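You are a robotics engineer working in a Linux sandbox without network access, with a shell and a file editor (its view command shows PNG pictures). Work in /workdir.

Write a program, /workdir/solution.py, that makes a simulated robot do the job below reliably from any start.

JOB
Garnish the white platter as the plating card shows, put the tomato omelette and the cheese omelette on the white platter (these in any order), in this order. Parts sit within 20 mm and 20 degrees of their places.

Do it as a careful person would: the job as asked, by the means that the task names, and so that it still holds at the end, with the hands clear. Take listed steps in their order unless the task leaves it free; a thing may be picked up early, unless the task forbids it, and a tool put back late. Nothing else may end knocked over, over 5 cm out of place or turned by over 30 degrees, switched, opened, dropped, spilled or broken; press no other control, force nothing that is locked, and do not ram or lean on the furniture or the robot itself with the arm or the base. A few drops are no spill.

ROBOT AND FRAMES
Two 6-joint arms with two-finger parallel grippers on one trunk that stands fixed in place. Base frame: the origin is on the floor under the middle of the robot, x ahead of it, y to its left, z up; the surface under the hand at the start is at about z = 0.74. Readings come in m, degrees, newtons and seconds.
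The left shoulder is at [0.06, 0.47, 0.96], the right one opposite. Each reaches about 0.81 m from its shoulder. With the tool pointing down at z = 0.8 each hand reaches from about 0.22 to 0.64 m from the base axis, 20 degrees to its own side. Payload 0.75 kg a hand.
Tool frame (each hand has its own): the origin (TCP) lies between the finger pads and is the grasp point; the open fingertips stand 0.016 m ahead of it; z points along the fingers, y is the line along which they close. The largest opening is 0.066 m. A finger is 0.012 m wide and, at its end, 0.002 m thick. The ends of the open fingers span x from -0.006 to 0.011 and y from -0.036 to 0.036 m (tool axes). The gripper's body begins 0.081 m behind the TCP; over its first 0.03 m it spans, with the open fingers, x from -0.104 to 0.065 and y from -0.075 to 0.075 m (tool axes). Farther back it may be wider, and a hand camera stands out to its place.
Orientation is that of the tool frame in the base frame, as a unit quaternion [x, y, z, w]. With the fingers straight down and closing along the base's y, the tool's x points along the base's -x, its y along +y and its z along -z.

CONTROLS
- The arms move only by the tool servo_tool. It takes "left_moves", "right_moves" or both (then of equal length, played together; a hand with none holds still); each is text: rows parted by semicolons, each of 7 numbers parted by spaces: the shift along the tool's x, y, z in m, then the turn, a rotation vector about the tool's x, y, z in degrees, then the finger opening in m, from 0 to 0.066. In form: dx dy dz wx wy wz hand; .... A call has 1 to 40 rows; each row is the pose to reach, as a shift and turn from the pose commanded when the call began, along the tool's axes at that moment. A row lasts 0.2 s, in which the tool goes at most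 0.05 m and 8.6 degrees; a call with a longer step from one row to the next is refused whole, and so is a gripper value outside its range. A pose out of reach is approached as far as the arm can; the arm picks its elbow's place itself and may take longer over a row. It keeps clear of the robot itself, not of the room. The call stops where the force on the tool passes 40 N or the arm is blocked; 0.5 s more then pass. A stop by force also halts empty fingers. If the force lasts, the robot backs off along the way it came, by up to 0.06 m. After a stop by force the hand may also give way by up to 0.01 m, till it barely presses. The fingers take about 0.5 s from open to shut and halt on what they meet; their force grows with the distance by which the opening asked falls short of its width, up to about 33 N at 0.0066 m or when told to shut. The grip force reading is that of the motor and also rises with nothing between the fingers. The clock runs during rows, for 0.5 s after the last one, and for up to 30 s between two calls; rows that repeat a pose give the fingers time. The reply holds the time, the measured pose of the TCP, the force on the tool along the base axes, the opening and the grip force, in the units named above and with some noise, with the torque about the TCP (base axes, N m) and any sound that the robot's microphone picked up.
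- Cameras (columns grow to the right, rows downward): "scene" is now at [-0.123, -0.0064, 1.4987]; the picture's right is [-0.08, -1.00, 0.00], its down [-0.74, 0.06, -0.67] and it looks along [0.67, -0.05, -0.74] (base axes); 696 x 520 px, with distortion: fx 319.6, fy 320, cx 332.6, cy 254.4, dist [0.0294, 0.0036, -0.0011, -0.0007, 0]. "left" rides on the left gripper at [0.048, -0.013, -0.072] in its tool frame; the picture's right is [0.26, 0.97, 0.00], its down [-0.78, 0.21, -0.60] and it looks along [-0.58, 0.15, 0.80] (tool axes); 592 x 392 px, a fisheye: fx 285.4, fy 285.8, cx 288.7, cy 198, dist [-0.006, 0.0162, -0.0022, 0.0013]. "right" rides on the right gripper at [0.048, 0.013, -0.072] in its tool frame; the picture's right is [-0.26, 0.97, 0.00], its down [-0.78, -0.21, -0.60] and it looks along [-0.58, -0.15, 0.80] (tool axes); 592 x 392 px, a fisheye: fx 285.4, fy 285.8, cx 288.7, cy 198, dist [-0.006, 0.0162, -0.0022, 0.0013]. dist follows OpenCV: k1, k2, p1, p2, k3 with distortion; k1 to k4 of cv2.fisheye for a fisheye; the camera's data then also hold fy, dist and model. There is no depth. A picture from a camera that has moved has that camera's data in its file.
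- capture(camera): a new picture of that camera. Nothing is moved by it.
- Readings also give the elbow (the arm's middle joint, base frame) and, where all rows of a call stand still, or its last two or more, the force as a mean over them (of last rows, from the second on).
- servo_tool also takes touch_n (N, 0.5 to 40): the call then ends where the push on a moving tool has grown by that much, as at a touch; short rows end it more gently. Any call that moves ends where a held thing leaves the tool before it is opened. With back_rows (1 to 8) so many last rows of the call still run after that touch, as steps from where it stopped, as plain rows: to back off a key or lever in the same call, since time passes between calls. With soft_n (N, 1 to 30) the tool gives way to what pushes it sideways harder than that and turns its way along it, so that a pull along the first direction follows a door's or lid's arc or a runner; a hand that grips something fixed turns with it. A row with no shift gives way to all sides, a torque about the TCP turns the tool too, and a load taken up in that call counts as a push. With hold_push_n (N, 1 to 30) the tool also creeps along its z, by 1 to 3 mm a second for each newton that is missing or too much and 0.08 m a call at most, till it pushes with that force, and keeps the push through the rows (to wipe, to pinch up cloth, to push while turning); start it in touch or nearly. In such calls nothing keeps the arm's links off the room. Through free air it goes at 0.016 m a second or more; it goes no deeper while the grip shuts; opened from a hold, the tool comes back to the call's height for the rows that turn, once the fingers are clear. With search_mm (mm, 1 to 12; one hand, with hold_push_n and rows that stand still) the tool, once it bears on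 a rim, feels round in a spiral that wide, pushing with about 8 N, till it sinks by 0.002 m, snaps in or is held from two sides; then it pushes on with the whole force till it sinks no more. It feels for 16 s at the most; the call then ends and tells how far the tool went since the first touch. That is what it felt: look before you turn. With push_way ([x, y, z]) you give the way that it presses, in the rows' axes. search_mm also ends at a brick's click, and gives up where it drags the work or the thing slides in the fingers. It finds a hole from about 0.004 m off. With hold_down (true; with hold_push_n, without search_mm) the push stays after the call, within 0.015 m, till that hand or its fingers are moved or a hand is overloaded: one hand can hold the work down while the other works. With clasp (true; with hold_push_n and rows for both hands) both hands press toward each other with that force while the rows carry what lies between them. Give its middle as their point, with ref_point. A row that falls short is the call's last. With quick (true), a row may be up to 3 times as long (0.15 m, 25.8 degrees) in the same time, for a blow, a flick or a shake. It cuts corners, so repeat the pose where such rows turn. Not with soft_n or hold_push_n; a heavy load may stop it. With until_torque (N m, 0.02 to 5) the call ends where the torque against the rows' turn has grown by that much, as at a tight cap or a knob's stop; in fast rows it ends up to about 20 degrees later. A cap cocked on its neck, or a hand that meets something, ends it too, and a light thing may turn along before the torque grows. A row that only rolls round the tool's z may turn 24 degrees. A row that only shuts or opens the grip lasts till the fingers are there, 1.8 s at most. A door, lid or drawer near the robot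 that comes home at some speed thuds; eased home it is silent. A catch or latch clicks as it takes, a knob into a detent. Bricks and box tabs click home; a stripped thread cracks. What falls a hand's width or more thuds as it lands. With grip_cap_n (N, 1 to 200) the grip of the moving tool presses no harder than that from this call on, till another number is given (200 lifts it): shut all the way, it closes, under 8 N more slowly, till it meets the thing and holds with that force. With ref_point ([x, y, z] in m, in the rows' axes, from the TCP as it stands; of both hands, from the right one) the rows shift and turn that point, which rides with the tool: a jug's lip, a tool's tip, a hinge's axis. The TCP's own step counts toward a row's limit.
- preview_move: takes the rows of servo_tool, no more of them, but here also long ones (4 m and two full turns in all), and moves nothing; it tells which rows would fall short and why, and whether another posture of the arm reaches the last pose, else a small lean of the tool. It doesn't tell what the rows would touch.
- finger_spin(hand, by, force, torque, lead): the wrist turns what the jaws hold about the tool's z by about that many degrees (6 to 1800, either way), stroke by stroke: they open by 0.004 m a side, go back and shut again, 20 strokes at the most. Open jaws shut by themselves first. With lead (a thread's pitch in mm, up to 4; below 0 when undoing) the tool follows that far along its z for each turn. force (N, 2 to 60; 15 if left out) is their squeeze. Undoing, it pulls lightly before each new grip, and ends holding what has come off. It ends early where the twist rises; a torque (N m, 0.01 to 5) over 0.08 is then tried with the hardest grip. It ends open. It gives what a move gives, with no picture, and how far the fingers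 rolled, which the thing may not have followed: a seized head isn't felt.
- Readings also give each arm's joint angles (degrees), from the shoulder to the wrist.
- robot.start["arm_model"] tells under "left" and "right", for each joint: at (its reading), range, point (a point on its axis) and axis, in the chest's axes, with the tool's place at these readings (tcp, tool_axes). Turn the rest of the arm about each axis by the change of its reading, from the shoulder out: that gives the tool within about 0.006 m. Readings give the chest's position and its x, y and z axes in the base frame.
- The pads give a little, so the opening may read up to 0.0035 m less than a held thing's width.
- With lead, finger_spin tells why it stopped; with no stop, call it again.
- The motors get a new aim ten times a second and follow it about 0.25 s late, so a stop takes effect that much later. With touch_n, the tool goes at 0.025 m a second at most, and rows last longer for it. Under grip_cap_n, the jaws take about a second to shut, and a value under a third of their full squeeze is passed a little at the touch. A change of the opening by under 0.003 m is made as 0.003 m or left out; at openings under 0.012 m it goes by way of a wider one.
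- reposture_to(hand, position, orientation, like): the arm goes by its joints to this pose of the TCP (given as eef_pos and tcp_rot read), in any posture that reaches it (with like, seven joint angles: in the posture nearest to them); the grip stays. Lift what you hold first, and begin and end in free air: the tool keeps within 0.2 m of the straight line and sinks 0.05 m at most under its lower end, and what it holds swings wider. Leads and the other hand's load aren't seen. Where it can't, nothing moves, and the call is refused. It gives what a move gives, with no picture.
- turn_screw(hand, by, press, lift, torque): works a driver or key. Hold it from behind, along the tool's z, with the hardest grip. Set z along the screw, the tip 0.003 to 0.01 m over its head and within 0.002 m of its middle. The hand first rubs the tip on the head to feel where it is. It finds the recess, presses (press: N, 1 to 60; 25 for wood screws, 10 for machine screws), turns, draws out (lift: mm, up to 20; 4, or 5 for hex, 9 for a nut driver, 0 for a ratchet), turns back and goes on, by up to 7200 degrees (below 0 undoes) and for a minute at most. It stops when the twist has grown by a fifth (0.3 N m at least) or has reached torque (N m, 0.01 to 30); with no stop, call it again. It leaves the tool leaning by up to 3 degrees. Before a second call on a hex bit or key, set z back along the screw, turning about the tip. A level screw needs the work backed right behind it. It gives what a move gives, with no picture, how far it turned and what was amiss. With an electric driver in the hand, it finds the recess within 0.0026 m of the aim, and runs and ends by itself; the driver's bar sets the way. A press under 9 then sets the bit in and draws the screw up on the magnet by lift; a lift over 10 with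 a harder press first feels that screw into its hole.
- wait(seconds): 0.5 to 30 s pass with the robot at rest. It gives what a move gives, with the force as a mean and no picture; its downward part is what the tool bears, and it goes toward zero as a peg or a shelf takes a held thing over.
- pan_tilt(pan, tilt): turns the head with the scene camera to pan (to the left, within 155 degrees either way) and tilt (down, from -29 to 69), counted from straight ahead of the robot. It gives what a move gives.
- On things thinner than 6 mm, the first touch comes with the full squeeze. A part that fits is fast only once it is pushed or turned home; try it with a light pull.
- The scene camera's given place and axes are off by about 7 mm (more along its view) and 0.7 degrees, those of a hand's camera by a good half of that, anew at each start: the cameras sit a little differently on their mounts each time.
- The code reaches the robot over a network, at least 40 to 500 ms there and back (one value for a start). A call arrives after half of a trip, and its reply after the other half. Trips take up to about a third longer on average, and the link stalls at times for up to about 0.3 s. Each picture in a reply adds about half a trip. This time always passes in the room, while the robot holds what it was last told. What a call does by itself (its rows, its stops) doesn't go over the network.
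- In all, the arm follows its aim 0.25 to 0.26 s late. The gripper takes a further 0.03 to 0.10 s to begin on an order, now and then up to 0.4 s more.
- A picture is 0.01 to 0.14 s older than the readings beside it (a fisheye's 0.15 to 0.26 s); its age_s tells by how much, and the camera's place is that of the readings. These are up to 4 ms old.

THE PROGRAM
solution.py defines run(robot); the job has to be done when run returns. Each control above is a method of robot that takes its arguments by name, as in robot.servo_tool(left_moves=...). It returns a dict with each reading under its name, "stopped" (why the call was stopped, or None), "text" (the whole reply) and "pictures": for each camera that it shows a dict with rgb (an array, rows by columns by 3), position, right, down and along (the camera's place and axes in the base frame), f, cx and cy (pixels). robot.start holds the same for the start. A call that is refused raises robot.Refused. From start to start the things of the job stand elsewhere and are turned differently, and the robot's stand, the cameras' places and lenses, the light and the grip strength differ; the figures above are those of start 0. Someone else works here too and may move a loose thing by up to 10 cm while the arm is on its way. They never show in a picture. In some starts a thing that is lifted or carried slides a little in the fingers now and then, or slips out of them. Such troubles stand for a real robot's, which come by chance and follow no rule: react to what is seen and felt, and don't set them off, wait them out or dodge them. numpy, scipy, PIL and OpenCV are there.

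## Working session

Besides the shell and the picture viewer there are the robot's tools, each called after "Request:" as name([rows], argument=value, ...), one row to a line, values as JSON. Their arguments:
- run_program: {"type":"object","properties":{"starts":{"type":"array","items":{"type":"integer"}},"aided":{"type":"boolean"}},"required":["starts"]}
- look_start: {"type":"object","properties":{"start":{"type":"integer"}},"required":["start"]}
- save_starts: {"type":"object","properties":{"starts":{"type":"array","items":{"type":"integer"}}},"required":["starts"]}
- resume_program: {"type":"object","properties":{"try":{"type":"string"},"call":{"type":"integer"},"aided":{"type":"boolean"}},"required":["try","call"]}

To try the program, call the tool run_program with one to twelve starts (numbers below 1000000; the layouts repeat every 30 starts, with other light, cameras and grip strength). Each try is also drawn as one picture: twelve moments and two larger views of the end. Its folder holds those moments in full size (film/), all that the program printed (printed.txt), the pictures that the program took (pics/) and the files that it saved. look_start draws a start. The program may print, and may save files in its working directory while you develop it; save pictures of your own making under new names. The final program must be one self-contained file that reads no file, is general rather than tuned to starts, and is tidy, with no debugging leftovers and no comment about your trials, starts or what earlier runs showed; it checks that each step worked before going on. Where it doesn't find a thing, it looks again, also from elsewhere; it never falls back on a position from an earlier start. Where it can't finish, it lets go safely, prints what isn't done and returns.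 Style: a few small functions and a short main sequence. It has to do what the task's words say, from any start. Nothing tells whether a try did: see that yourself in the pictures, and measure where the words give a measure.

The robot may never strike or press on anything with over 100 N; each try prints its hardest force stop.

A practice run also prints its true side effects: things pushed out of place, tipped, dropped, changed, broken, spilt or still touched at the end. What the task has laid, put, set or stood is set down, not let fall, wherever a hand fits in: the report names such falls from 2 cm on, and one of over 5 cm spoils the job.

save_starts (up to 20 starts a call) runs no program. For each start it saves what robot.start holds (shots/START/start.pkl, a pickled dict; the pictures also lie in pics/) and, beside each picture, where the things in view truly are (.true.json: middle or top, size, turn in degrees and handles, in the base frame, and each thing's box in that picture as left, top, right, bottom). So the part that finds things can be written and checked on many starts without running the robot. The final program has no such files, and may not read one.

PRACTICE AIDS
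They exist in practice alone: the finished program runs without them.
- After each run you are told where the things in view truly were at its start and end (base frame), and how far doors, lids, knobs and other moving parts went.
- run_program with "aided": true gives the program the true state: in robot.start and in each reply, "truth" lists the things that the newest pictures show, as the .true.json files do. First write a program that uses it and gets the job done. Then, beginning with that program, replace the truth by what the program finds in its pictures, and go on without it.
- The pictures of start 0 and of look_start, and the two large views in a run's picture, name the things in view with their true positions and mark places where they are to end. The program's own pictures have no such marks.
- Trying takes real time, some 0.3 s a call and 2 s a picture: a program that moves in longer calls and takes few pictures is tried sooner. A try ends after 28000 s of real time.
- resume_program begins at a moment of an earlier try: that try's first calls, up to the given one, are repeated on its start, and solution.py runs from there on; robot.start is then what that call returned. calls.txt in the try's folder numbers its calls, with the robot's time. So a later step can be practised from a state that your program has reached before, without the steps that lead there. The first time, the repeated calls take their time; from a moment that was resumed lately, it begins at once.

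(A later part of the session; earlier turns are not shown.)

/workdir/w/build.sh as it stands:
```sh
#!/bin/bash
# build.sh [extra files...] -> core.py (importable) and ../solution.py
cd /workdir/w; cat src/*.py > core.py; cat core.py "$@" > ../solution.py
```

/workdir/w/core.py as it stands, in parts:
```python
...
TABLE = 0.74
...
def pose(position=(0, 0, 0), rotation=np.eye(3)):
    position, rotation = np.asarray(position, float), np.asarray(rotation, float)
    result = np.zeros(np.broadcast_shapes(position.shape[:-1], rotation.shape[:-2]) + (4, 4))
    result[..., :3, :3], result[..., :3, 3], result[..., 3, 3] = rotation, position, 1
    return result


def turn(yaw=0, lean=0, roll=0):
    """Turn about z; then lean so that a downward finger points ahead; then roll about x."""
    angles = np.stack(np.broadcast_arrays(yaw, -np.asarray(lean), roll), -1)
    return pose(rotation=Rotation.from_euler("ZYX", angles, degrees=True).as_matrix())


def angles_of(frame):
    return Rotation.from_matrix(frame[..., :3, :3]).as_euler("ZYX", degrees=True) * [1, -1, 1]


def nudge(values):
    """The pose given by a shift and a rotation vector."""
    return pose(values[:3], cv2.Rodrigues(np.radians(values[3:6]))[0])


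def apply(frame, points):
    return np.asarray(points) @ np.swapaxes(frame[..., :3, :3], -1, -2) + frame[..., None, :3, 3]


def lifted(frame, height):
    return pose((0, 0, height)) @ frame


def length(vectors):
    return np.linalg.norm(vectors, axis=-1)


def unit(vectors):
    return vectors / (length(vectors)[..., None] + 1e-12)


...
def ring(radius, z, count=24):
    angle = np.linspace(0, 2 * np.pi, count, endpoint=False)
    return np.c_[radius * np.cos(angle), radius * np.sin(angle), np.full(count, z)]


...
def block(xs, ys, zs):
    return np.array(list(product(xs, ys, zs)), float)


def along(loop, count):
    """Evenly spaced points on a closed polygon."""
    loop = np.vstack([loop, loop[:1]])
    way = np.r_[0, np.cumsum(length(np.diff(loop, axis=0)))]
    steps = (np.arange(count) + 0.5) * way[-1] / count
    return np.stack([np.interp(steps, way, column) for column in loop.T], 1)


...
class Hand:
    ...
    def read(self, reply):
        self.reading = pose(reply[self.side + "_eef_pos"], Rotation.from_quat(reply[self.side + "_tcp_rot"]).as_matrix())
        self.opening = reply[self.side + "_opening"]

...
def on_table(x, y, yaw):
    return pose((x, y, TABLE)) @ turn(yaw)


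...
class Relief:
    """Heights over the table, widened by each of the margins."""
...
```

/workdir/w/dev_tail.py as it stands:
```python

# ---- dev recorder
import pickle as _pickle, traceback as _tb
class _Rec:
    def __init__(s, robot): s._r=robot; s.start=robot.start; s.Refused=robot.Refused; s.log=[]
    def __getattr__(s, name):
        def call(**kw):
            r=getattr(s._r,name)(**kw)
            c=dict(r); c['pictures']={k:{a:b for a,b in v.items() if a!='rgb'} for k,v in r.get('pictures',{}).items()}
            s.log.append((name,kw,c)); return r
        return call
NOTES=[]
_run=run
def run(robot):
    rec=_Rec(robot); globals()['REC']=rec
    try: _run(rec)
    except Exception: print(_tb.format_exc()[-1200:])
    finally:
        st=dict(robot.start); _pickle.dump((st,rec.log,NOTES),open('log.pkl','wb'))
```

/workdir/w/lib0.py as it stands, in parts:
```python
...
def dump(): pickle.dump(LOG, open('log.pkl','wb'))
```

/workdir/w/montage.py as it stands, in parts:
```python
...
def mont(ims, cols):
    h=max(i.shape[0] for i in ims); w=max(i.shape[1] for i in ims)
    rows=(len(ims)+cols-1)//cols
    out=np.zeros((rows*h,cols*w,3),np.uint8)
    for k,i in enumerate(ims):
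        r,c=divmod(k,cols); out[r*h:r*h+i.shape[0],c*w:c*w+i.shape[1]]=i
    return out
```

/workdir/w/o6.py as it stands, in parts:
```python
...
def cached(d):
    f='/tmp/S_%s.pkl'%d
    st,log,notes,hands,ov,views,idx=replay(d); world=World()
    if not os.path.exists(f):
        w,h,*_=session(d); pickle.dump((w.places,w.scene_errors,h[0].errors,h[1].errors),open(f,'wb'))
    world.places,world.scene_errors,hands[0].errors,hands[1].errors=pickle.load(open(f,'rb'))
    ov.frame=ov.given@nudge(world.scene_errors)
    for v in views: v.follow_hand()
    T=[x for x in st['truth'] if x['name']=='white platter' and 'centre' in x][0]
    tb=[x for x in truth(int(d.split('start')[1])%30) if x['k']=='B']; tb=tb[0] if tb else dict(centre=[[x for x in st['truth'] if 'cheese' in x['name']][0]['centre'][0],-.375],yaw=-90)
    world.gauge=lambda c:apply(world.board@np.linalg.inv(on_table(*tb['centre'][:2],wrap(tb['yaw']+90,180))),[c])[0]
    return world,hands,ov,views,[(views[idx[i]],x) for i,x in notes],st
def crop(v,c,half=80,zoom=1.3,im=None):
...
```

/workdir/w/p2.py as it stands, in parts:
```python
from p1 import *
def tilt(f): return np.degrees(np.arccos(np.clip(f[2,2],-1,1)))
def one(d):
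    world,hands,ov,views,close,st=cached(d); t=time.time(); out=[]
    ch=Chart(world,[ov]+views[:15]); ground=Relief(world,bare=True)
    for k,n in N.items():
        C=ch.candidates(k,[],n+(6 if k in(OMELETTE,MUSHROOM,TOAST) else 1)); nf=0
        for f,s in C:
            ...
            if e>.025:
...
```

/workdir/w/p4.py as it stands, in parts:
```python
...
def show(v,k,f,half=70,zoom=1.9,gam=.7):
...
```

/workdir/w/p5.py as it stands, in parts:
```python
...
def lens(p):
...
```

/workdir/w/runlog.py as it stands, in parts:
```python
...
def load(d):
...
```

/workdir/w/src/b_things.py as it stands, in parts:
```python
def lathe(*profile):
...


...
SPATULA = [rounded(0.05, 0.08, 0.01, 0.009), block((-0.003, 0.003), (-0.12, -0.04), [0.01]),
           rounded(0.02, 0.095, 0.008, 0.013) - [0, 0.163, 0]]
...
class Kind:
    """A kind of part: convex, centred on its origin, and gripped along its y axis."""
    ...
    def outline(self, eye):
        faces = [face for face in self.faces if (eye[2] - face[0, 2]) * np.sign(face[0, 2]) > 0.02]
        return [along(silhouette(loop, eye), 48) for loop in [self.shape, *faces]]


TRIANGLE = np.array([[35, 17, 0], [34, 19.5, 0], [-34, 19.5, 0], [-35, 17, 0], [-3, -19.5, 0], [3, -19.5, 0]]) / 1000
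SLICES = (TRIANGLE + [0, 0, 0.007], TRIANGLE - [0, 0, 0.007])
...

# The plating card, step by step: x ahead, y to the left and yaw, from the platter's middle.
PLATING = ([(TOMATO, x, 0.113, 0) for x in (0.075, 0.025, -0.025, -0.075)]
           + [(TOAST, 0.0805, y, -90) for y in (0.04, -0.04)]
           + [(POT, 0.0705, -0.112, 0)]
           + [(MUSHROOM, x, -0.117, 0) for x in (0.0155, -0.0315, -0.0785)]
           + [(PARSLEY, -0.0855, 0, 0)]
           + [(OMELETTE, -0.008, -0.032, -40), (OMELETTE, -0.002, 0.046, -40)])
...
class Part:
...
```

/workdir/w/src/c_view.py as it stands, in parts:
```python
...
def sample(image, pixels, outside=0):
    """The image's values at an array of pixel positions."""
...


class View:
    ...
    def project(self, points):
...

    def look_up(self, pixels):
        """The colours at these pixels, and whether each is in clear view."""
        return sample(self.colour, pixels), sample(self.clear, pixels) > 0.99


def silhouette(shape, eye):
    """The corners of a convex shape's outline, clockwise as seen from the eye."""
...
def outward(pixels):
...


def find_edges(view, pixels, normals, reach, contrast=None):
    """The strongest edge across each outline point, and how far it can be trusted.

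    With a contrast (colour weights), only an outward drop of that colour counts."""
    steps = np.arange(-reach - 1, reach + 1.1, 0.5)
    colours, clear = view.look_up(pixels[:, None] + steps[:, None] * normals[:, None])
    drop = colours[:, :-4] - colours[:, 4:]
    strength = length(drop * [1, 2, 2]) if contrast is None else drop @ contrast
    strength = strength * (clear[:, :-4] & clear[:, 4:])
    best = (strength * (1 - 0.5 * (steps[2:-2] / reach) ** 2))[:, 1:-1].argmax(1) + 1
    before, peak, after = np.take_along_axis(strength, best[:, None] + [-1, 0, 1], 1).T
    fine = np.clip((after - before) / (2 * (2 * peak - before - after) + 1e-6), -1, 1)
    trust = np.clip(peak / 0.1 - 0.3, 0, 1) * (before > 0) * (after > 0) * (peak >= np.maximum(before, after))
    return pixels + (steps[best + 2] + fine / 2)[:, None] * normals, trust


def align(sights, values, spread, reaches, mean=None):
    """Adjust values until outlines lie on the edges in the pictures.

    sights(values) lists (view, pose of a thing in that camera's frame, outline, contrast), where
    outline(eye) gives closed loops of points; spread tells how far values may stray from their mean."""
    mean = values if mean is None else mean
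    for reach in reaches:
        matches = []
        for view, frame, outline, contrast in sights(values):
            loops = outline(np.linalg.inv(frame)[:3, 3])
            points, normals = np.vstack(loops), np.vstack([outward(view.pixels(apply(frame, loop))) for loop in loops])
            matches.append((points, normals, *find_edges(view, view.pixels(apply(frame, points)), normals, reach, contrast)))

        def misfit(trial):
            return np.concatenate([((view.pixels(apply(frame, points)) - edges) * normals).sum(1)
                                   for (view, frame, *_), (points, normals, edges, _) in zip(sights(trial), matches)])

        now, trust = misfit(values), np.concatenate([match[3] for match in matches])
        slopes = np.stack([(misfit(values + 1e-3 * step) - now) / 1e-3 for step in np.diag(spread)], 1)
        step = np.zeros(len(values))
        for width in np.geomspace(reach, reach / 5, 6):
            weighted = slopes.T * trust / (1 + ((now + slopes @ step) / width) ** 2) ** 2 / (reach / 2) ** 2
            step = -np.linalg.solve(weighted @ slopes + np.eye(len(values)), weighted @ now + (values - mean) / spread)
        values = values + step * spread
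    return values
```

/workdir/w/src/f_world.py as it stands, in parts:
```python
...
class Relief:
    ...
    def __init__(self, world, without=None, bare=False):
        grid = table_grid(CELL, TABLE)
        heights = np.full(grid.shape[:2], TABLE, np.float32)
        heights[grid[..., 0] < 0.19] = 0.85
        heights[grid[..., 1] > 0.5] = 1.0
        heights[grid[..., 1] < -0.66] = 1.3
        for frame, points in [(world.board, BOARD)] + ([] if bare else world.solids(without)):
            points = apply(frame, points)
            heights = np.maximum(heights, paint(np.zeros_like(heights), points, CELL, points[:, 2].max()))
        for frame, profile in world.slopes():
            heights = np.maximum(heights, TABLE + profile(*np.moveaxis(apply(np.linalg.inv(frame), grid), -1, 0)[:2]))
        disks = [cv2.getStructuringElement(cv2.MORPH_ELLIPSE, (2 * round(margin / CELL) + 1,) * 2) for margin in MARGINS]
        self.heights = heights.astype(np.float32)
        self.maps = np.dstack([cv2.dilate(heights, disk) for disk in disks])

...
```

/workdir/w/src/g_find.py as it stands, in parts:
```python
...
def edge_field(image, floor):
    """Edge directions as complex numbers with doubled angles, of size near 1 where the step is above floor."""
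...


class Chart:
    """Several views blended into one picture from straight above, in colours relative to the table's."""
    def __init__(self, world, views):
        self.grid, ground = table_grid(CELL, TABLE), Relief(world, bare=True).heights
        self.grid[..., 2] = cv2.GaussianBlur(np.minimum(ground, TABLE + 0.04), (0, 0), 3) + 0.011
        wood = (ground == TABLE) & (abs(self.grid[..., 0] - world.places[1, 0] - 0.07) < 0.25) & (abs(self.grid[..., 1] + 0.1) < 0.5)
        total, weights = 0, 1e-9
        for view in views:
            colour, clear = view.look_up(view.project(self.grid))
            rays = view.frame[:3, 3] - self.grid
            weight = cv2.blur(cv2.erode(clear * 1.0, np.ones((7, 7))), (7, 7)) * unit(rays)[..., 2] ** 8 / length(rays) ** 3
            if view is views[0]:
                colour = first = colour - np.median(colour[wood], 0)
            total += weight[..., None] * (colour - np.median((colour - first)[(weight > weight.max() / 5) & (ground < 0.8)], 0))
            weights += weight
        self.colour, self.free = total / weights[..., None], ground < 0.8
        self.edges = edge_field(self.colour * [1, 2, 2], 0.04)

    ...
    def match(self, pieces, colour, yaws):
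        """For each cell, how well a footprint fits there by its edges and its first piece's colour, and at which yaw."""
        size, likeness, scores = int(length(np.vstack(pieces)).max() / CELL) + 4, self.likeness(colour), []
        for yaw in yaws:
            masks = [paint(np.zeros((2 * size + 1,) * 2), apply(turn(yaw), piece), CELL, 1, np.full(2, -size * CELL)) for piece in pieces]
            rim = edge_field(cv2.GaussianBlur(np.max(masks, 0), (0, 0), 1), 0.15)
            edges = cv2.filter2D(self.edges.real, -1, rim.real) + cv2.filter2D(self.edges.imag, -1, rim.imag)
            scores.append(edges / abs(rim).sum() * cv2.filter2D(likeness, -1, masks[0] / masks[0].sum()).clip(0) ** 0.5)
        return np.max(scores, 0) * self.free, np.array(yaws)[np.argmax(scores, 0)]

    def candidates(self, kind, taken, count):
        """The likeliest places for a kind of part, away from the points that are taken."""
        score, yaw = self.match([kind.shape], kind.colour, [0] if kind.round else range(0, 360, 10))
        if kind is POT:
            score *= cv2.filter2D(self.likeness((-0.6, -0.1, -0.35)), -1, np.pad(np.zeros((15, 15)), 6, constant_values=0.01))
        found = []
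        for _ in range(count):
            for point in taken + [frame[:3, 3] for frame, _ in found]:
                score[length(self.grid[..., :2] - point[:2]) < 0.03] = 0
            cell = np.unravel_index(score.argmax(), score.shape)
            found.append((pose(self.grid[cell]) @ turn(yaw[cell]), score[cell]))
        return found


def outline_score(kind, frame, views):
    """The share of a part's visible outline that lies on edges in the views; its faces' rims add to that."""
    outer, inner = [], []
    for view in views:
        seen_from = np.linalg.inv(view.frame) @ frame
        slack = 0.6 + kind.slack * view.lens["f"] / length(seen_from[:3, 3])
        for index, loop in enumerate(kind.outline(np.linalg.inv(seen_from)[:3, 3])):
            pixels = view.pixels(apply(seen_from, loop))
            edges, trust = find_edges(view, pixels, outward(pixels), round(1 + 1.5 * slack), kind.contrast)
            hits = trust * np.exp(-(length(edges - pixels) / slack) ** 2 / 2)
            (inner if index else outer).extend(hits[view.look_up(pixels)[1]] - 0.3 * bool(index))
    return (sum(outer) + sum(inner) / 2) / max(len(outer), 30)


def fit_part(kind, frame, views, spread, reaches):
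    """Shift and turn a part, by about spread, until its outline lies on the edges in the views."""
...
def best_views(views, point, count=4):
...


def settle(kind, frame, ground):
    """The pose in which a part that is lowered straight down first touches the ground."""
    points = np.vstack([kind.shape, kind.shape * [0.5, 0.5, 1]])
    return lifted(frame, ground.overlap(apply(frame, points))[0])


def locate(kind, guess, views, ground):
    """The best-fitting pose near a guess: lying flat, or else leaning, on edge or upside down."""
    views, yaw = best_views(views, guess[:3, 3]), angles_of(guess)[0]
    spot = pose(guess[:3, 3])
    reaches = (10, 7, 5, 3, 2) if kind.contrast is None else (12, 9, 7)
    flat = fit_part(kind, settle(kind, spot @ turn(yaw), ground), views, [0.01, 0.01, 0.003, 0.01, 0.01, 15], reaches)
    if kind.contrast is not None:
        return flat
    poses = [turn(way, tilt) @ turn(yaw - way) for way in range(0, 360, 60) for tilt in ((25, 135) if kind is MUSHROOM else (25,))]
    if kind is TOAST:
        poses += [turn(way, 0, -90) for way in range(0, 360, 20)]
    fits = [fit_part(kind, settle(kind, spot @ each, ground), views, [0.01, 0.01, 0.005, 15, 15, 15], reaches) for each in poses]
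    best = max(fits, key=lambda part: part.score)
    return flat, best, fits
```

```bash
cd /workdir/w; python3 - <<'EOF'
s=open('src/b_things.py').read(); i=s.index('TRIANGLE ='); j=s.index('# The plating card')
s=s[:i]+'''TRIANGLE = np.array([[35, 15.5, 0], [33, 19.5, 0], [-33, 19.5, 0], [-35, 15.5, 0], [-3, -19, 0], [3, -19, 0]]) / 1000
SLICES = (TRIANGLE + [0, 0, 0.007], TRIANGLE - [0, 0, 0.007])
BUN = lathe((8, 13), (17, 8), (26, 2), (20, -7), (10, -13))

TOMATO = Kind("tomato slice", lathe((21, 6.5), (21.6, 2), (21.5, -3), (18, -6.5)), (-0.25, 0.56, -0.04), (lathe((21, 6.5)),))
TOAST = Kind("toast triangle", np.vstack(SLICES), (-0.05, 0.07, 0.13), SLICES, round=False)
POT = Kind("relish pot", lathe((25, 13), (23, -13.5)), (-0.35, 0.5, 0), (lathe((25, 13)), lathe((21.8, 13))))
MUSHROOM = Kind("mushroom", lathe((4, 9.5), (9, 8), (14, 5), (16.3, 1), (16.8, -3), (16.5, -6.5), (14, -9.5)),
                (-0.3, 0.1, -0.01), (lathe((14, -9.5)),), slack=0.0007)
PARSLEY = Kind("parsley tuft", lathe((7, 11), (12.5, 6), (15.5, 0), (12.5, -6), (7, -11)), (-1, -0.57, 0.6),
               slack=0.002, contrast=np.array([-0.3, -0.3, 0.3]))
OMELETTE = Kind("omelette", BUN * ([2, 1, 1] - [0, 0.17, 0] * (BUN[:, :1] / 0.026) ** 2), (0.05, 0, 0),
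                round=False, slack=0.002, contrast=np.array([0.3, 0, 0.2]))

'''+s[j:]
open('src/b_things.py','w').write(s)
s=open('src/g_find.py').read(); i=s.index('def locate')
s=s[:i]+'''def locate(kind, guess, views, ground):
    """The pose near a guess that fits the views best: lying flat, or else leaning, on edge or upside down."""
    views, yaw, spot = best_views(views, guess[:3, 3]), angles_of(guess)[0], pose(guess[:3, 3])
    if not views:
        return Part(kind, guess)
    scale = max(view.lens["f"] / length(view.frame[:3, 3] - guess[:3, 3]) for view in views) / 1000
    reaches = np.round(2 + scale * np.array([7, 4, 2, 1, 0] if kind.contrast is None else [9, 6, 4]))

    def best_fit(starts, tilt):
        fits = [fit_part(kind, start, views, [0.01, 0.01, 0.004, tilt, tilt, 15], reaches) for start in starts]
        return max(fits, key=lambda part: part.score)

    flat = best_fit([settle(kind, pose(shift) @ spot @ turn(yaw), ground) for shift in [(0, 0, 0), *ring(0.007, 0, 4)]], 0.01)
    if kind.contrast is not None:
        return flat
    spot = pose(flat.centre)
    turns = [turn(way, tilt) @ turn(yaw - way) for way in range(0, 360, 60) for tilt in ((25, 140) if kind is MUSHROOM else (25,))]
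    turns += [turn(way, 0, -90) for way in range(0, 360, 20) if kind is TOAST]
    tilted = best_fit([guess] + [settle(kind, spot @ each, ground) for each in turns], 15)
    shakes = np.random.default_rng(0).normal(size=(4, 4, 6)) * ([0.003] * 3 + [8] * 3)
    for batch in shakes:
        tilted = max(tilted, best_fit([tilted.frame @ nudge(shake) for shake in batch], 15), key=lambda part: part.score)
    return tilted if tilted.score > flat.score + 0.08 else flat


def find_parts(world, views):
    """Look for the spatula and for as many parts of each kind as the card needs."""
    chart, ground = Chart(world, views), Relief(world, bare=True)
    score, yaw = chart.match(SPATULA, (0, 0.35, 0.35), range(-30, 31))
    cell = np.unravel_index(score.argmax(), score.shape)
    world.spatula = on_table(*chart.grid[cell][:2], yaw[cell]) if score[cell] > 0.25 else None
    world.parts = []
    for kind in (POT, PARSLEY, TOMATO, OMELETTE, TOAST, MUSHROOM):
        needed = sum(step[0] is kind for step in PLATING)
        guesses = chart.candidates(kind, [part.centre for part in world.parts], needed + 4)
        found = []
        for guess, likeness in guesses:
            if sum(part.score > 0.55 for part in found) < needed and likeness > 0.1:
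                part = locate(kind, guess, views[1:], ground)
                if part.score > 0.4 and all(length(part.centre - other.centre) > 0.025 for other in world.parts + found):
                    found.append(part)
        world.parts += sorted(found, key=lambda part: -part.score)[:needed]
'''
open('src/g_find.py','w').write(s)
EOF
./build.sh e5.py dev_tail.py; cat > p6.py <<'EOF'
from p4 import *
def one(d):
    world,hands,ov,views,close,st=cached(d); t=time.time(); find_parts(world,[ov]+views[:15]); t=time.time()-t; ground=Relief(world,bare=True)
    out='%s %d parts %.0fs'%(d[9:],len(world.parts),t); rec=[]
    for p in world.parts:
        e,i=min((length(world.gauge(x['centre'])-p.centre),i) for i,(v,x) in enumerate(close) if KINDS[x['name'].split()[-1]] is p.kind); x=close[i][1]
        q=locate(p.kind,p.frame,[close[i][0],close[i+1][0]],ground); e2=length(world.gauge(x['centre'])-q.centre); tt=x.get('tilt',0)
        rec.append((p.kind.name,p.score,q.score,e,e2))
        if max(e,e2)>.004 or p.kind.contrast is None and max(abs(tilt(p.frame)-tt),abs(tilt(q.frame)-tt))>8: out+='\n    %s tilt %d: %.2f %dmm %d | %.2f %dmm %d'%(p.kind.name,tt,p.score,e*1000,tilt(p.frame),q.score,e2*1000,tilt(q.frame))
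        if q.score>.5: p.frame=q.frame
    pickle.dump((world.spatula,[(p.kind.name,p.frame) for p in world.parts]),open('/tmp/P_%s.pkl'%d,'wb'))
    print(out,flush=True); return rec
if __name__=='__main__':
    R=sum(Pool(2).map(one,RUNS),[])
    for k in N: print(k.name,np.percentile([r[1:3] for r in R if r[0]==k.name],[0,10,50,100],axis=0).T.round(2).tolist())
EOF
time OMP_NUM_THREADS=1 python3 p6.py
```

```text
37 13 parts 18s
    omelette tilt 0: 0.70 6mm 0 | 0.87 6mm 0
    omelette tilt 0: 0.62 6mm 0 | 0.90 7mm 0
    mushroom tilt 0: 0.67 0mm 0 | 0.77 3mm 147
34 13 parts 20s
    toast triangle tilt 90: 0.48 19mm 35 | 0.60 23mm 34
    mushroom tilt 0: 0.89 3mm 171 | 0.85 2mm 171
    mushroom tilt 0: 0.71 2mm 0 | 0.80 2mm 11
42 13 parts 16s
    relish pot tilt 0: 0.85 0mm 0 | 0.68 7mm 5
    mushroom tilt 32: 0.84 5mm 147 | 0.96 5mm 147
    mushroom tilt 47: 0.81 4mm 134 | 0.93 4mm 132
54 13 parts 15s
    omelette tilt 0: 0.72 4mm 0 | 0.94 5mm 0
    omelette tilt 0: 0.56 3mm 0 | 0.84 4mm 0
    mushroom tilt 0: 0.74 1mm 11 | 0.84 1mm 11
47 12 parts 17s
    tomato slice tilt 22: 0.71 162mm 7 | 0.63 155mm 19
    toast triangle tilt 0: 0.83 1mm 0 | -0.08 9mm 0
    mushroom tilt 0: 0.91 4mm 169 | 0.93 6mm 175
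    mushroom tilt 0: 0.90 3mm 169 | 0.81 0mm 0
    mushroom tilt 0: 0.77 0mm 0 | 0.93 4mm 167
51 13 parts 18s
    parsley tuft tilt 39: 0.60 5mm 0 | 0.71 5mm 0
    tomato slice tilt 20: 0.78 2mm 18 | 0.72 4mm 0
    omelette tilt 0: 0.68 4mm 0 | 0.90 6mm 0
    omelette tilt 0: 0.61 3mm 0 | 0.85 5mm 0
    mushroom tilt 0: 0.91 3mm 170 | 0.82 5mm 173
49 13 parts 19s
    mushroom tilt 0: 0.84 4mm 171 | 0.93 5mm 174
53 13 parts 18s
    mushroom tilt 0: 0.80 4mm 166 | 0.95 4mm 165
    mushroom tilt 0: 0.68 2mm 0 | 0.86 4mm 171
59 12 parts 20s
    relish pot tilt 0: 0.59 752mm 28 | 0.00 752mm 28
    tomato slice tilt 0: 0.61 121mm 0 | 0.52 113mm 31
    mushroom tilt 1: 0.80 4mm 170 | 0.87 5mm 173
    mushroom tilt 0: 0.70 3mm 167 | 0.81 2mm 167
41 13 parts 21s
    relish pot tilt 0: 0.50 709mm 10 | 0.00 709mm 10
    parsley tuft tilt 0: 0.60 28mm 0 | 0.77 27mm 0
    tomato slice tilt 0: 0.88 29mm 0 | 0.82 28mm 2
    tomato slice tilt 0: 0.78 25mm 0 | 0.79 25mm 0
    tomato slice tilt 0: 0.77 25mm 0 | 0.74 25mm 0
    tomato slice tilt 0: 0.63 26mm 0 | 0.86 27mm 0
    omelette tilt 0: 0.67 24mm 0 | 0.87 22mm 0
    omelette tilt 0: 0.54 20mm 0 | 0.85 20mm 0
    toast triangle tilt 0: 0.87 16mm 0 | 0.93 16mm 0
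    toast triangle tilt 0: 0.68 21mm 0 | 0.99 20mm 2
    mushroom tilt 0: 0.79 30mm 170 | 0.74 29mm 0
    mushroom tilt 0: 0.74 13mm 17 | 0.72 12mm 0
    mushroom tilt 0: 0.64 21mm 24 | 0.56 20mm 0
46 13 parts 19s
    tomato slice tilt 0: 0.76 1mm 0 | 0.70 1mm 12
60 13 parts 18s
    parsley tuft tilt 0: 0.79 1mm 0 | 0.65 5mm 0
    mushroom tilt 31: 0.73 5mm 153 | 0.91 4mm 149
relish pot [[0.41, 0.5, 0.57, 0.85], [0.0, 0.0, 1.04, 1.22]]
parsley tuft [[0.56, 0.59, 0.77, 0.91], [0.57, 0.66, 0.81, 0.87]]
tomato slice [[0.56, 0.66, 0.82, 1.01], [0.38, 0.72, 0.91, 1.12]]
mushroom [[0.64, 0.68, 0.77, 0.91], [0.56, 0.73, 0.81, 1.03]]
toast triangle [[0.48, 0.59, 0.76, 0.94], [-0.08, 0.7, 0.99, 1.15]]
omelette [[0.54, 0.56, 0.64, 0.72], [0.77, 0.84, 0.87, 0.94]]
real	2m26.398s
user	4m36.163s
sys	0m6.571s
```

```bash
cd /workdir/w; python3 - <<'EOF'
def sub(f,a,b):
    s=open(f).read(); assert a in s,(f,a); open(f,'w').write(s.replace(a,b))
sub('src/b_things.py','''        faces = [face for face in self.faces if (eye[2] - face[0, 2]) * np.sign(face[0, 2]) > 0.02]
        return [along(silhouette(loop, eye), 48) for loop in [self.shape, *faces]]
''','''        """The silhouette, then those stretches of the faces' rims that are seen within it."""
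        outer = along(silhouette(self.shape, eye), 48)
        rims = [along(silhouette(face, eye), 48) for face in self.faces if (eye[2] - face[0, 2]) * np.sign(face[0, 2]) > 0.02]
        rims = [rim[length(unit(rim - eye)[:, None] - unit(outer - eye)).min(1) * length(eye) > 0.0027] for rim in rims]
        return [outer] + [rim for rim in rims if len(rim) > 3]
''')
s=open('src/g_find.py').read(); i=s.index('def locate'); j=s.index('def find_parts')
s=s[:i]+'''def sweep(kind, frames, views, span):
    """The frames, each shifted to where its outline best follows the edges in the views, best first."""
    steps = np.arange(-span, span + 0.001, 0.003)
    shifts, centre = block(steps, steps, (-0.003, 0, 0.003)), frames[0][:3, 3]
    scores = np.zeros((len(frames), len(shifts)))
    for view in views:
        field = edge_field(view.colour * [1, 2, 2], 0.03) * view.clear
        field = cv2.GaussianBlur(np.dstack([field.real, field.imag]), (0, 0), 0.0013 * view.magnification(centre))
        offsets = view.project(centre + shifts) - view.project(centre[None])
        for score, frame in zip(scores, frames):
            for loop in view.outline(kind, frame):
                across = (outward(loop) @ [1, 1j]) ** 2
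                score += (sample(field, loop + offsets[:, None]) * np.c_[across.real, across.imag]).sum((1, 2))
    return [pose(shifts[scores[index].argmax()]) @ frames[index] for index in np.argsort(-scores.max(1))]


def locate(kind, guess, views, ground, span=0.018):
    """The pose near a guess that fits the views best: lying flat, or else leaning, on edge or upside down."""
    views, yaw, spot = best_views(views, guess[:3, 3]), angles_of(guess)[0], pose(guess[:3, 3])
    if not views:
        return Part(kind, guess)
    scale = max(view.magnification(guess[:3, 3]) for view in views) / 1000

    def best_fit(turns, tilt):
        starts = [settle(kind, spot @ each, ground) for each in turns]
        starts = sweep(kind, starts, views, span)[:5] if kind.contrast is None else starts
        reaches = np.round(2 + scale * np.array([3, 2, 1, 0] if kind.contrast is None else [12, 9, 6, 4]))
        fits = [fit_part(kind, settle(kind, start, ground) if not tilt else start, views, [0.01, 0.01, 0.003, tilt + 0.01, tilt + 0.01, 15], reaches) for start in starts]
        for fit in fits:
            fit.score -= min(0.03 * max(abs(settle(kind, fit.frame, ground)[2, 3] - fit.centre[2]) / 0.001 - 2.5, 0), 0.15)
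        return max(fits, key=lambda part: part.score)

    flat = best_fit(turn(yaw + np.arange(0, 360 if kind is TOAST else 1, 10)), 0)
    if kind.contrast is not None:
        return flat
    leaning = block(range(0, 360, 45), (15, 30, 45) + (130, 150, 175) * (kind is MUSHROOM), [0] if kind.round else (-10, 0, 10))
    turns = [turn(way, tilt) @ turn(yaw + spin - way) for way, tilt, spin in leaning]
    tilted = best_fit(turns + [turn(way, 0, -90) for way in range(0, 360, 10) if kind is TOAST], 12)
    return tilted if tilted.score > flat.score + 0.08 else flat


'''+s[j:]
s=s.replace('''        seen_from = np.linalg.inv(view.frame) @ frame
        slack = 0.6 + kind.slack * view.lens["f"] / length(seen_from[:3, 3])
        for index, loop in enumerate(kind.outline(np.linalg.inv(seen_from)[:3, 3])):
            pixels = view.pixels(apply(seen_from, loop))
''','''        slack = 0.6 + kind.slack * view.magnification(frame[:3, 3])
        for index, pixels in enumerate(view.outline(kind, frame)):
''')
s=s.replace('''    chart, ground = Chart(world, views), Relief(world, bare=True)
''','''    chart = Chart(world, views)
''').replace('''    world.parts = []
''','''    world.parts = []
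    ground = Relief(world)
''')
open('src/g_find.py','w').write(s)
sub('src/c_view.py','''    def look_up(''','''    def magnification(self, point):
        return self.lens["f"] / length(self.frame[:3, 3] - point)

    def outline(self, kind, frame):
        seen = np.linalg.inv(self.frame) @ frame
        return [self.pixels(apply(seen, loop)) for loop in kind.outline(np.linalg.inv(seen)[:3, 3])]

    def look_up(''')
s=open('o6.py').read()
s=s.replace("    return world,hands,ov,views,[","    if d.endswith('41'): world.gauge=lambda c:np.array(c)+[*(world.platter[:2,3]-T['centre'][:2]),0]-[.001,0,0]+np.cross([0,0,np.radians(.8)],np.array(c)-T['centre'])\n    return world,hands,ov,views,[")
open('o6.py','w').write(s)
sub('p6.py','ground=Relief(world,bare=True)','ps=world.parts; world.parts=[]; ground=Relief(world); world.parts=ps')
sub('p6.py','>.004 or','>(.004 if p.kind.contrast is None else .008) or')
EOF
./build.sh e5.py dev_tail.py; time OMP_NUM_THREADS=1 python3 p6.py
```

```text
37 13 parts 19s
    mushroom tilt 0: 0.54 4mm 174 | 0.57 3mm 167
34 12 parts 21s
42 13 parts 18s
    mushroom tilt 47: 0.60 2mm 0 | 0.68 3mm 0
    mushroom tilt 32: 0.55 5mm 147 | 0.80 0mm 38
54 13 parts 22s
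47 12 parts 17s
    tomato slice tilt 19: 0.66 0mm 17 | 0.57 2mm 0
    toast triangle tilt 0: 0.71 1mm 0 | 0.19 21mm 0
51 13 parts 20s
    tomato slice tilt 20: 0.67 2mm 18 | 0.66 4mm 0
    mushroom tilt 0: 0.76 2mm 0 | 0.75 4mm 175
    mushroom tilt 0: 0.76 4mm 172 | 0.63 2mm 0
49 12 parts 18s
    tomato slice tilt 31: 0.54 4mm 26 | 0.70 1mm 11
53 13 parts 21s
    mushroom tilt 0: 0.65 2mm 0 | 0.67 5mm 174
59 12 parts 20s
    relish pot tilt 0: 0.59 0mm 0 | 0.00 22mm 0
    mushroom tilt 142: 0.62 6mm 35 | 0.71 1mm 141
    mushroom tilt 1: 0.61 1mm 0 | 0.78 1mm 9
    mushroom tilt 0: 0.47 1mm 0 | 0.60 2mm 21
41 12 parts 21s
    relish pot tilt 0: 0.48 582mm 21 | 0.00 582mm 21
    mushroom tilt 0: 0.73 3mm 172 | 0.72 3mm 0
    mushroom tilt 0: 0.57 435mm 56 | 0.00 435mm 56
46 13 parts 22s
    tomato slice tilt 24: 0.59 1mm 21 | 0.51 2mm 0
60 13 parts 16s
relish pot [[0.45, 0.46, 0.52, 0.71], [0.0, 0.0, 0.85, 1.05]]
parsley tuft [[0.45, 0.55, 0.72, 0.88], [0.53, 0.6, 0.78, 0.87]]
tomato slice [[0.53, 0.6, 0.7, 0.85], [0.33, 0.57, 0.73, 0.93]]
mushroom [[0.47, 0.57, 0.7, 0.82], [0.0, 0.6, 0.71, 0.87]]
toast triangle [[0.47, 0.54, 0.66, 0.8], [0.19, 0.64, 0.8, 0.95]]
omelette [[0.51, 0.56, 0.61, 0.7], [0.75, 0.79, 0.85, 0.9]]
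real	2m27.264s
user	4m33.222s
sys	0m6.414s
```

```bash
cd /workdir/w; cat > p7.py <<'EOF'
from p4 import *
import core
def G(d):
    world,hands,ov,views,close,st=cached(d); world.spatula=pickle.load(open('/tmp/P_%s.pkl'%d,'rb'))[0]; return world,ov,views,close,Relief(world)
if __name__=='__main__':
  ims=[]
  for d,sel in (('009_start41',lambda x:'pot' in x['name']),('009_start49',lambda x:x.get('tilt')==31 or 'pot' in x['name']),('008_start34',lambda x:x.get('tilt')==90),('009_start37',lambda x:'mush' in x['name'] and x['centre'][1]>-.2),('009_start42',lambda x:x.get('tilt')==47)):
    world,ov,views,close,ground=G(d)
    for i in range(0,len(close),2):
        x=close[i][1]
        if sel(x):
            k=KINDS[x['name'].split()[-1]]; g=pose(world.gauge(x['centre'])); vs=best_views(views[:15],g[:3,3]); p=locate(k,g,vs,ground); cv=[close[i][0],close[i+1][0]]; q=locate(k,g,cv,ground)
            print(d,k.name,x['tilt'],[(round(r.score,2),round(tilt(r.frame)),((r.centre-g[:3,3])*1000).round(1).tolist()) for r in(p,q)],round(settle(k,q.frame,ground)[2,3]-q.centre[2],4))
            ims+=[show(v,k,p.frame,40,3.325) for v in vs]+[show(v,k,q.frame) for v in cv]
  cv2.imwrite('m0.png',mont(ims,6))
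EOF
python3 p7.py
```

```text
009_start41 relish pot 0 [(np.float64(0.4), 0, [1.7, -0.5, 1.1]), (np.float64(0.72), 0, [2.2, 0.8, 0.3])] 0.0002
009_start49 tomato slice 31 [(np.float64(0.56), 27, [0.1, 2.3, 4.1]), (np.float64(0.72), 13, [-0.3, 0.3, 0.9])] 0.001
009_start49 relish pot 0 [(np.float64(0.26), 0, [-1.1, -5.4, -2.9]), (np.float64(0.99), 0, [-0.3, 0.3, 0.7])] -0.0
008_start34 toast triangle 90 [(np.float64(0.6), 91, [0.7, 1.0, 0.5]), (np.float64(0.67), 90, [2.8, 1.2, -1.6])] 0.0152
009_start37 mushroom 0 [(np.float64(0.5), 0, [2.3, 0.7, -1.3]), (np.float64(0.55), 166, [1.5, -0.0, -5.3])] 0.0057
009_start42 mushroom 47 [(np.float64(0.53), 0, [1.2, -0.2, 1.9]), (np.float64(0.65), 0, [1.9, 0.5, 3.0])] 0.0035
```

View /workdir/w/m0.png

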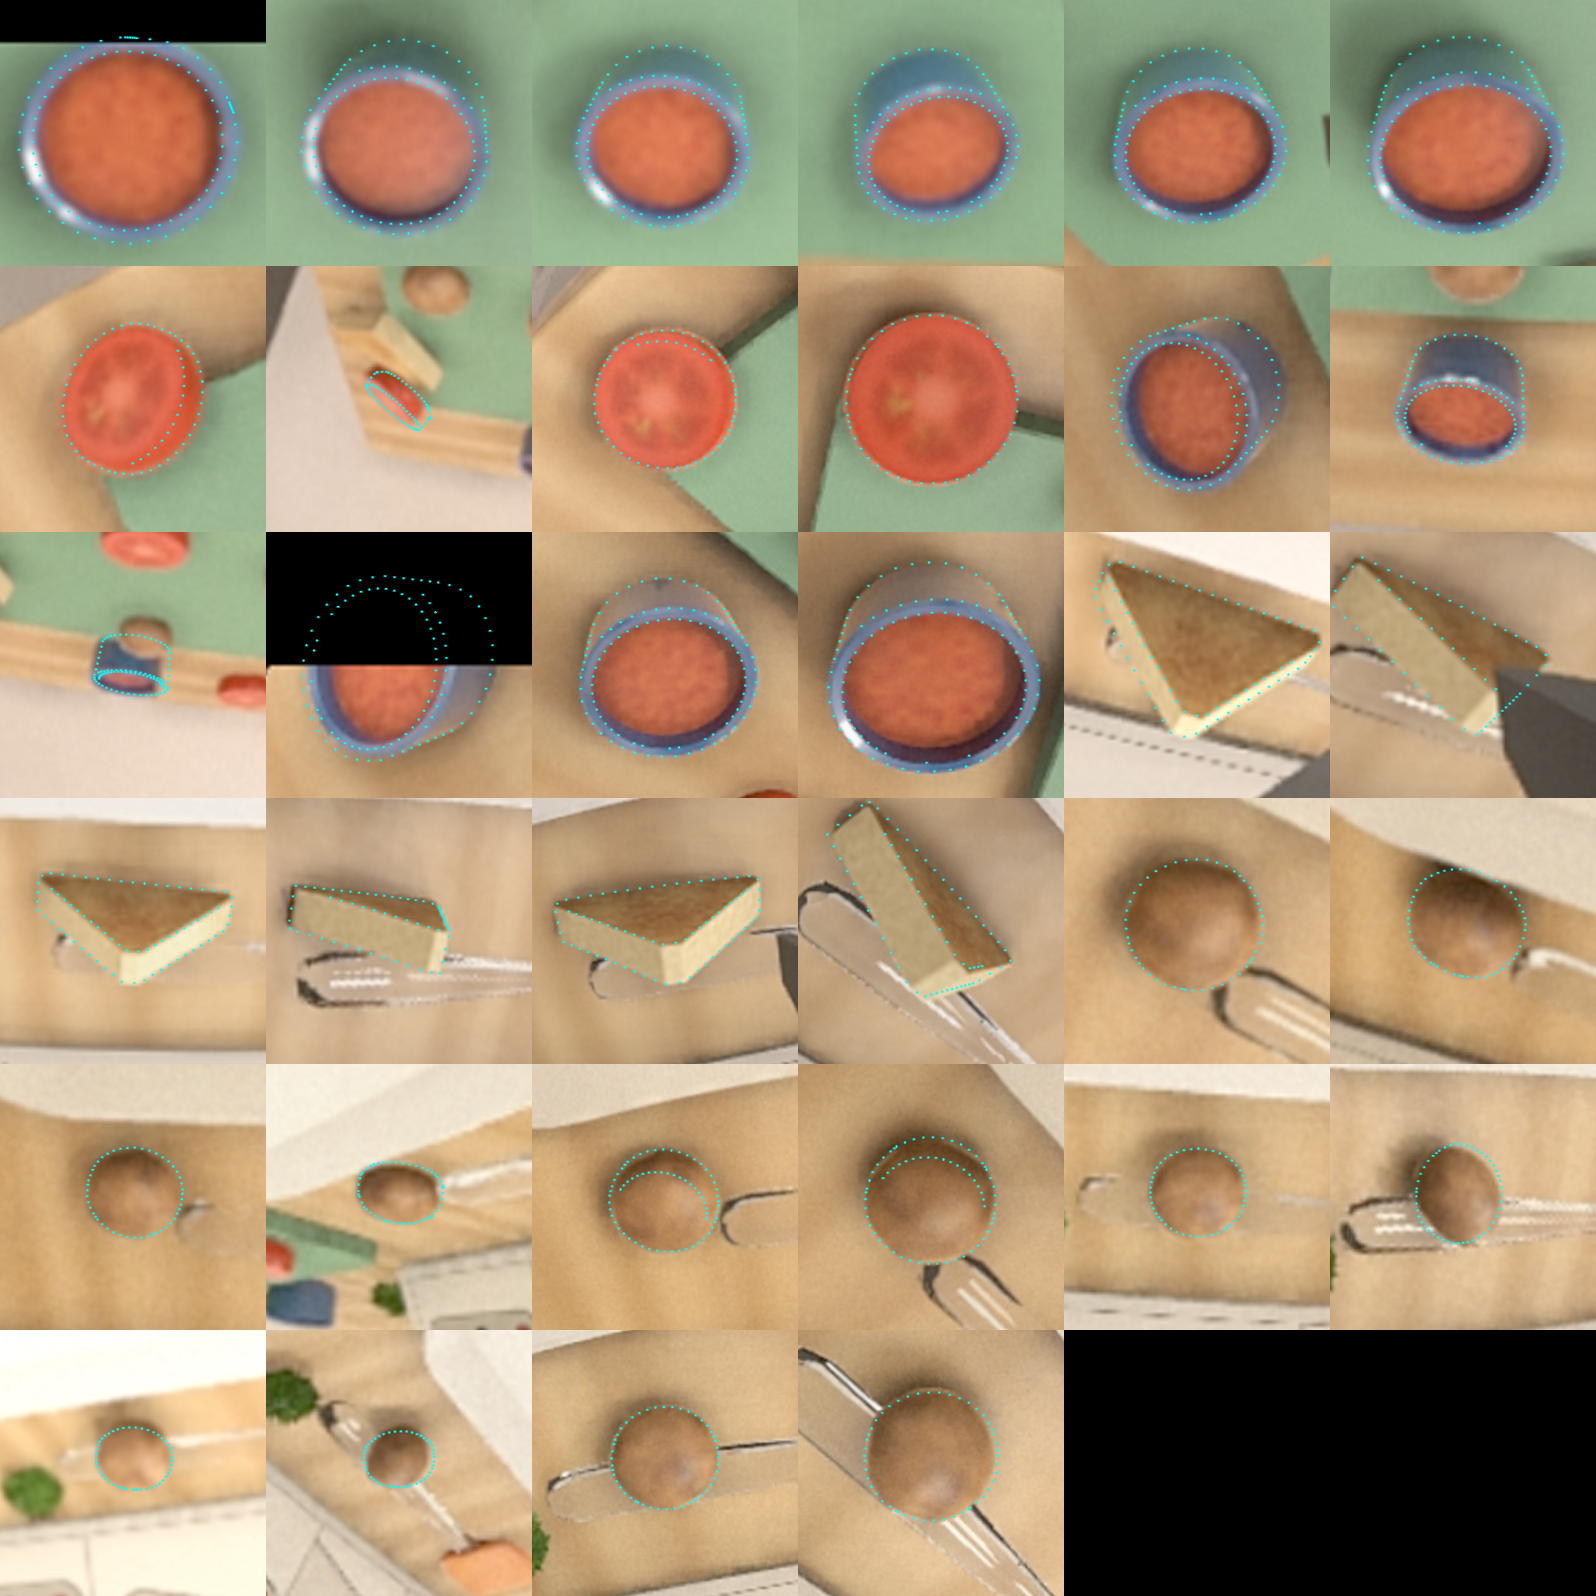

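```bash
cd /workdir/w; python3 - <<'EOF'
def sub(f,a,b):
    s=open(f).read(); assert a in s,(f,a); open(f,'w').write(s.replace(a,b))
s=open('src/c_view.py').read(); i=s.index('def find_edges'); j=s.index('def align')
s=s[:i]+'''def find_edges(view, pixels, normals, reach, contrast=None):
    """A near and clear edge across each outline point, and how far it can be trusted.

    With a contrast (colour weights), only an outward drop of that colour counts."""
    steps = np.arange(-reach - 1.5, reach + 1.6, 0.5)
    colours, clear = view.look_up(pixels[:, None] + steps[:, None] * normals[:, None])
    drop = colours[:, :-4] - colours[:, 4:]
    strength = (length(drop * [1, 2, 2]) if contrast is None else drop @ contrast).clip(0) * (clear[:, :-4] & clear[:, 4:])
    before, peak, after, steps = strength[:, :-2], strength[:, 1:-1], strength[:, 2:], steps[3:-3]
    peak = peak * (before > 0) * (after > 0) * (peak >= np.maximum(before, after))
    best = np.arange(len(peak)), (peak / (peak + 0.2) * (1 - 0.5 * (steps / reach) ** 2)).argmax(1)
    fine = np.clip((after - before) / (2 * (2 * peak - before - after) + 1e-6), -1, 1)[best]
    return pixels + (steps[best[1]] + fine / 2)[:, None] * normals, np.clip(peak[best] / 0.1 - 0.3, 0, 1)


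'''+s[j:]
open('src/c_view.py','w').write(s)
s=open('src/g_find.py').read(); i=s.index('def settle')
s=s[:i]+'''def sweep(kind, frames, views, rise):
    """The frames, each shifted to where its outline best follows the edges in the views, best first."""
    steps = np.arange(-0.018, 0.019, 0.003)
    shifts, centre = block(steps, steps, np.arange(-0.002, rise + 0.003, 0.002)), frames[0][:3, 3]
    scores = np.zeros((len(frames), len(shifts)))
    for view in views:
        field = edge_field(view.colour * [1, 2, 2], 0.03) * view.clear
        field = cv2.GaussianBlur(np.dstack([field.real, field.imag]), (0, 0), 0.0013 * view.magnification(centre))
        offsets = view.project(centre + shifts) - view.project(centre[None])
        for score, frame in zip(scores, frames):
            loops = view.outline(kind, frame)
            across = (np.vstack([outward(loop) for loop in loops])[::2] @ [1, 1j]) ** 2
            score += sample(field, np.vstack(loops)[::2] + offsets[:, None]).reshape(len(shifts), -1) @ across.view(float)
    return [pose(shifts[scores[index].argmax()]) @ frames[index] for index in np.argsort(-scores.max(1))]


def locate(kind, guess, views, ground):
    """The pose near a guess that fits the views best: lying flat, or else leaning, on edge or overturned."""
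    views, yaw = best_views(views, guess[:3, 3]), angles_of(guess)[0]
    if not views:
        return Part(kind, guess)
    nearby = ground.heights[length(ground.grid[..., :2] - guess[:2, 3]) < 0.012 + length(kind.shape).max()]
    low, rise = nearby.min(), min(np.ptp(nearby), 0.016)
    scale = max(view.magnification(guess[:3, 3]) for view in views) / 1000

    def best_fit(turns, tilt):
        starts = [pose((*guess[:2, 3], low - apply(each, kind.shape)[:, 2].min())) @ each for each in turns]
        if kind.contrast is None:
            starts, reaches = sweep(kind, starts, views, rise)[:5], np.array([3, 2, 1, 0])
        else:
            starts, reaches = [lifted(starts[0], rise / 2 * (kind is PARSLEY))], np.array([14, 10, 7, 5, 4])
        spread = [0.01, 0.01, 0.002 + rise / 4, tilt, tilt, 15]
        return max((fit_part(kind, start, views, spread, np.round(2 + scale * reaches)) for start in starts), key=lambda part: part.score)

    fits = [(0, best_fit(turn(yaw + np.arange(0, 360 if kind is TOAST else 1, 10)), 0.01))]
    if kind is TOAST:
        fits.append((0.08, best_fit(turn(np.arange(0, 360, 10), 0, -90), 3)))
    if kind.contrast is None and rise > 0.002:
        for doubt, tilts in [(0.05, (15, 30, 45))] + [(0.15, (130, 145))] * (kind is MUSHROOM):
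            ways = block(range(0, 360, 40), tilts, [0] if kind.round else (-10, 0, 10))
            fits.append((doubt, best_fit([turn(way, tilt) @ turn(yaw + spin - way) for way, tilt, spin in ways], 12 if doubt < 0.1 else 4)))
    return max(fits, key=lambda fit: fit[1].score - fit[0])[1]


def find_parts(world, views):
    """Look for the spatula and for as many parts of each kind as the card needs."""
    chart = Chart(world, views)
    score, yaw = chart.match(SPATULA, (0, 0.35, 0.35), range(-30, 31))
    cell = np.unravel_index(score.argmax(), score.shape)
    world.spatula = on_table(*chart.grid[cell][:2], yaw[cell]) if score[cell] > 0.25 else None
    world.parts = []
    ground = Relief(world)
    for kind in (POT, PARSLEY, TOMATO, OMELETTE, TOAST, MUSHROOM):
        needed, found = sum(step[0] is kind for step in PLATING), []
        for guess, likeness in chart.candidates(kind, [part.centre for part in world.parts], needed + 4):
            if sum(worth > 1.05 for worth, _ in found) < needed and likeness > 0.1:
                part = locate(kind, guess, views[1:], ground)
                others = world.parts + [other for _, other in found]
                if part.score > 0.3 and all(length(part.centre - other.centre) > 0.025 for other in others):
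                    found.append((part.score + likeness, part))
        world.parts += [part for _, part in sorted(found, key=lambda pair: -pair[0])[:needed]]
'''
s=s.replace('''        if kind is POT:
''','''        if kind is not OMELETTE:
            score *= self.ground < TABLE + 0.03
        if kind is POT:
''').replace("self.colour, self.free = total / weights[..., None], ground < 0.8","self.colour, self.ground = total / weights[..., None], ground").replace("* self.free,","* (self.ground < TABLE + 0.058),")
open('src/g_find.py','w').write(s)
sub('src/f_world.py','        self.heights = heights.astype','        self.grid, self.heights = grid, heights.astype')
sub('p6.py',"[close[i][0],close[i+1][0]],ground)","[close[i][0],close[i+1][0]]+best_views(views[:15],p.centre,2),ground)")
EOF
rm /tmp/S_*; ./build.sh e5.py dev_tail.py; time OMP_NUM_THREADS=1 python3 p6.py
```

```text
37 12 parts 13s
    omelette tilt 0: 0.41 29mm 0 | 0.77 11mm 0
34 13 parts 15s
    omelette tilt 0: 0.44 26mm 0 | 0.93 2mm 0
    omelette tilt 0: 0.32 40mm 0 | 0.30 39mm 0
42 12 parts 13s
    omelette tilt 0: 0.47 26mm 0 | 0.52 22mm 0
    mushroom tilt 47: 0.83 1mm 38 | 0.90 1mm 42
54 12 parts 13s
    omelette tilt 0: 0.46 28mm 0 | 0.93 6mm 0
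    mushroom tilt 133: 0.79 5mm 32 | 0.86 4mm 46
47 12 parts 13s
    omelette tilt 0: 0.39 27mm 0 | 0.94 2mm 0
51 12 parts 14s
    omelette tilt 0: 0.46 28mm 0 | 0.93 6mm 0
49 12 parts 12s
    omelette tilt 0: 0.39 27mm 0 | 0.94 1mm 0
53 12 parts 14s
    omelette tilt 0: 0.42 26mm 0 | 0.81 4mm 0
59 11 parts 15s
    mushroom tilt 0: 0.83 2mm 20 | 0.85 2mm 16
    mushroom tilt 142: 0.84 6mm 30 | 0.82 4mm 0
41 12 parts 14s
    omelette tilt 0: 0.41 30mm 0 | 0.91 4mm 0
    mushroom tilt 0: 0.79 3mm 27 | 0.80 4mm 23
46 12 parts 15s
    relish pot tilt 26: 0.50 3mm 40 | 0.85 0mm 27
    omelette tilt 0: 0.43 26mm 0 | 0.92 4mm 0
60 12 parts 13s
    omelette tilt 0: 0.43 26mm 0 | 0.92 1mm 0
relish pot [[0.5, 0.76, 0.87, 1.05], [0.51, 0.86, 1.05, 1.26]]
parsley tuft [[0.73, 0.76, 0.91, 0.95], [0.74, 0.76, 0.91, 0.95]]
tomato slice [[0.76, 0.86, 0.96, 1.03], [0.68, 0.82, 0.88, 1.04]]
mushroom [[0.74, 0.78, 0.86, 0.96], [0.76, 0.79, 0.86, 0.95]]
toast triangle [[0.67, 0.79, 0.89, 0.98], [0.45, 0.78, 0.91, 1.0]]
omelette [[0.32, 0.39, 0.42, 0.47], [0.3, 0.54, 0.92, 0.94]]
real	2m37.134s
user	4m54.729s
sys	0m5.585s
```

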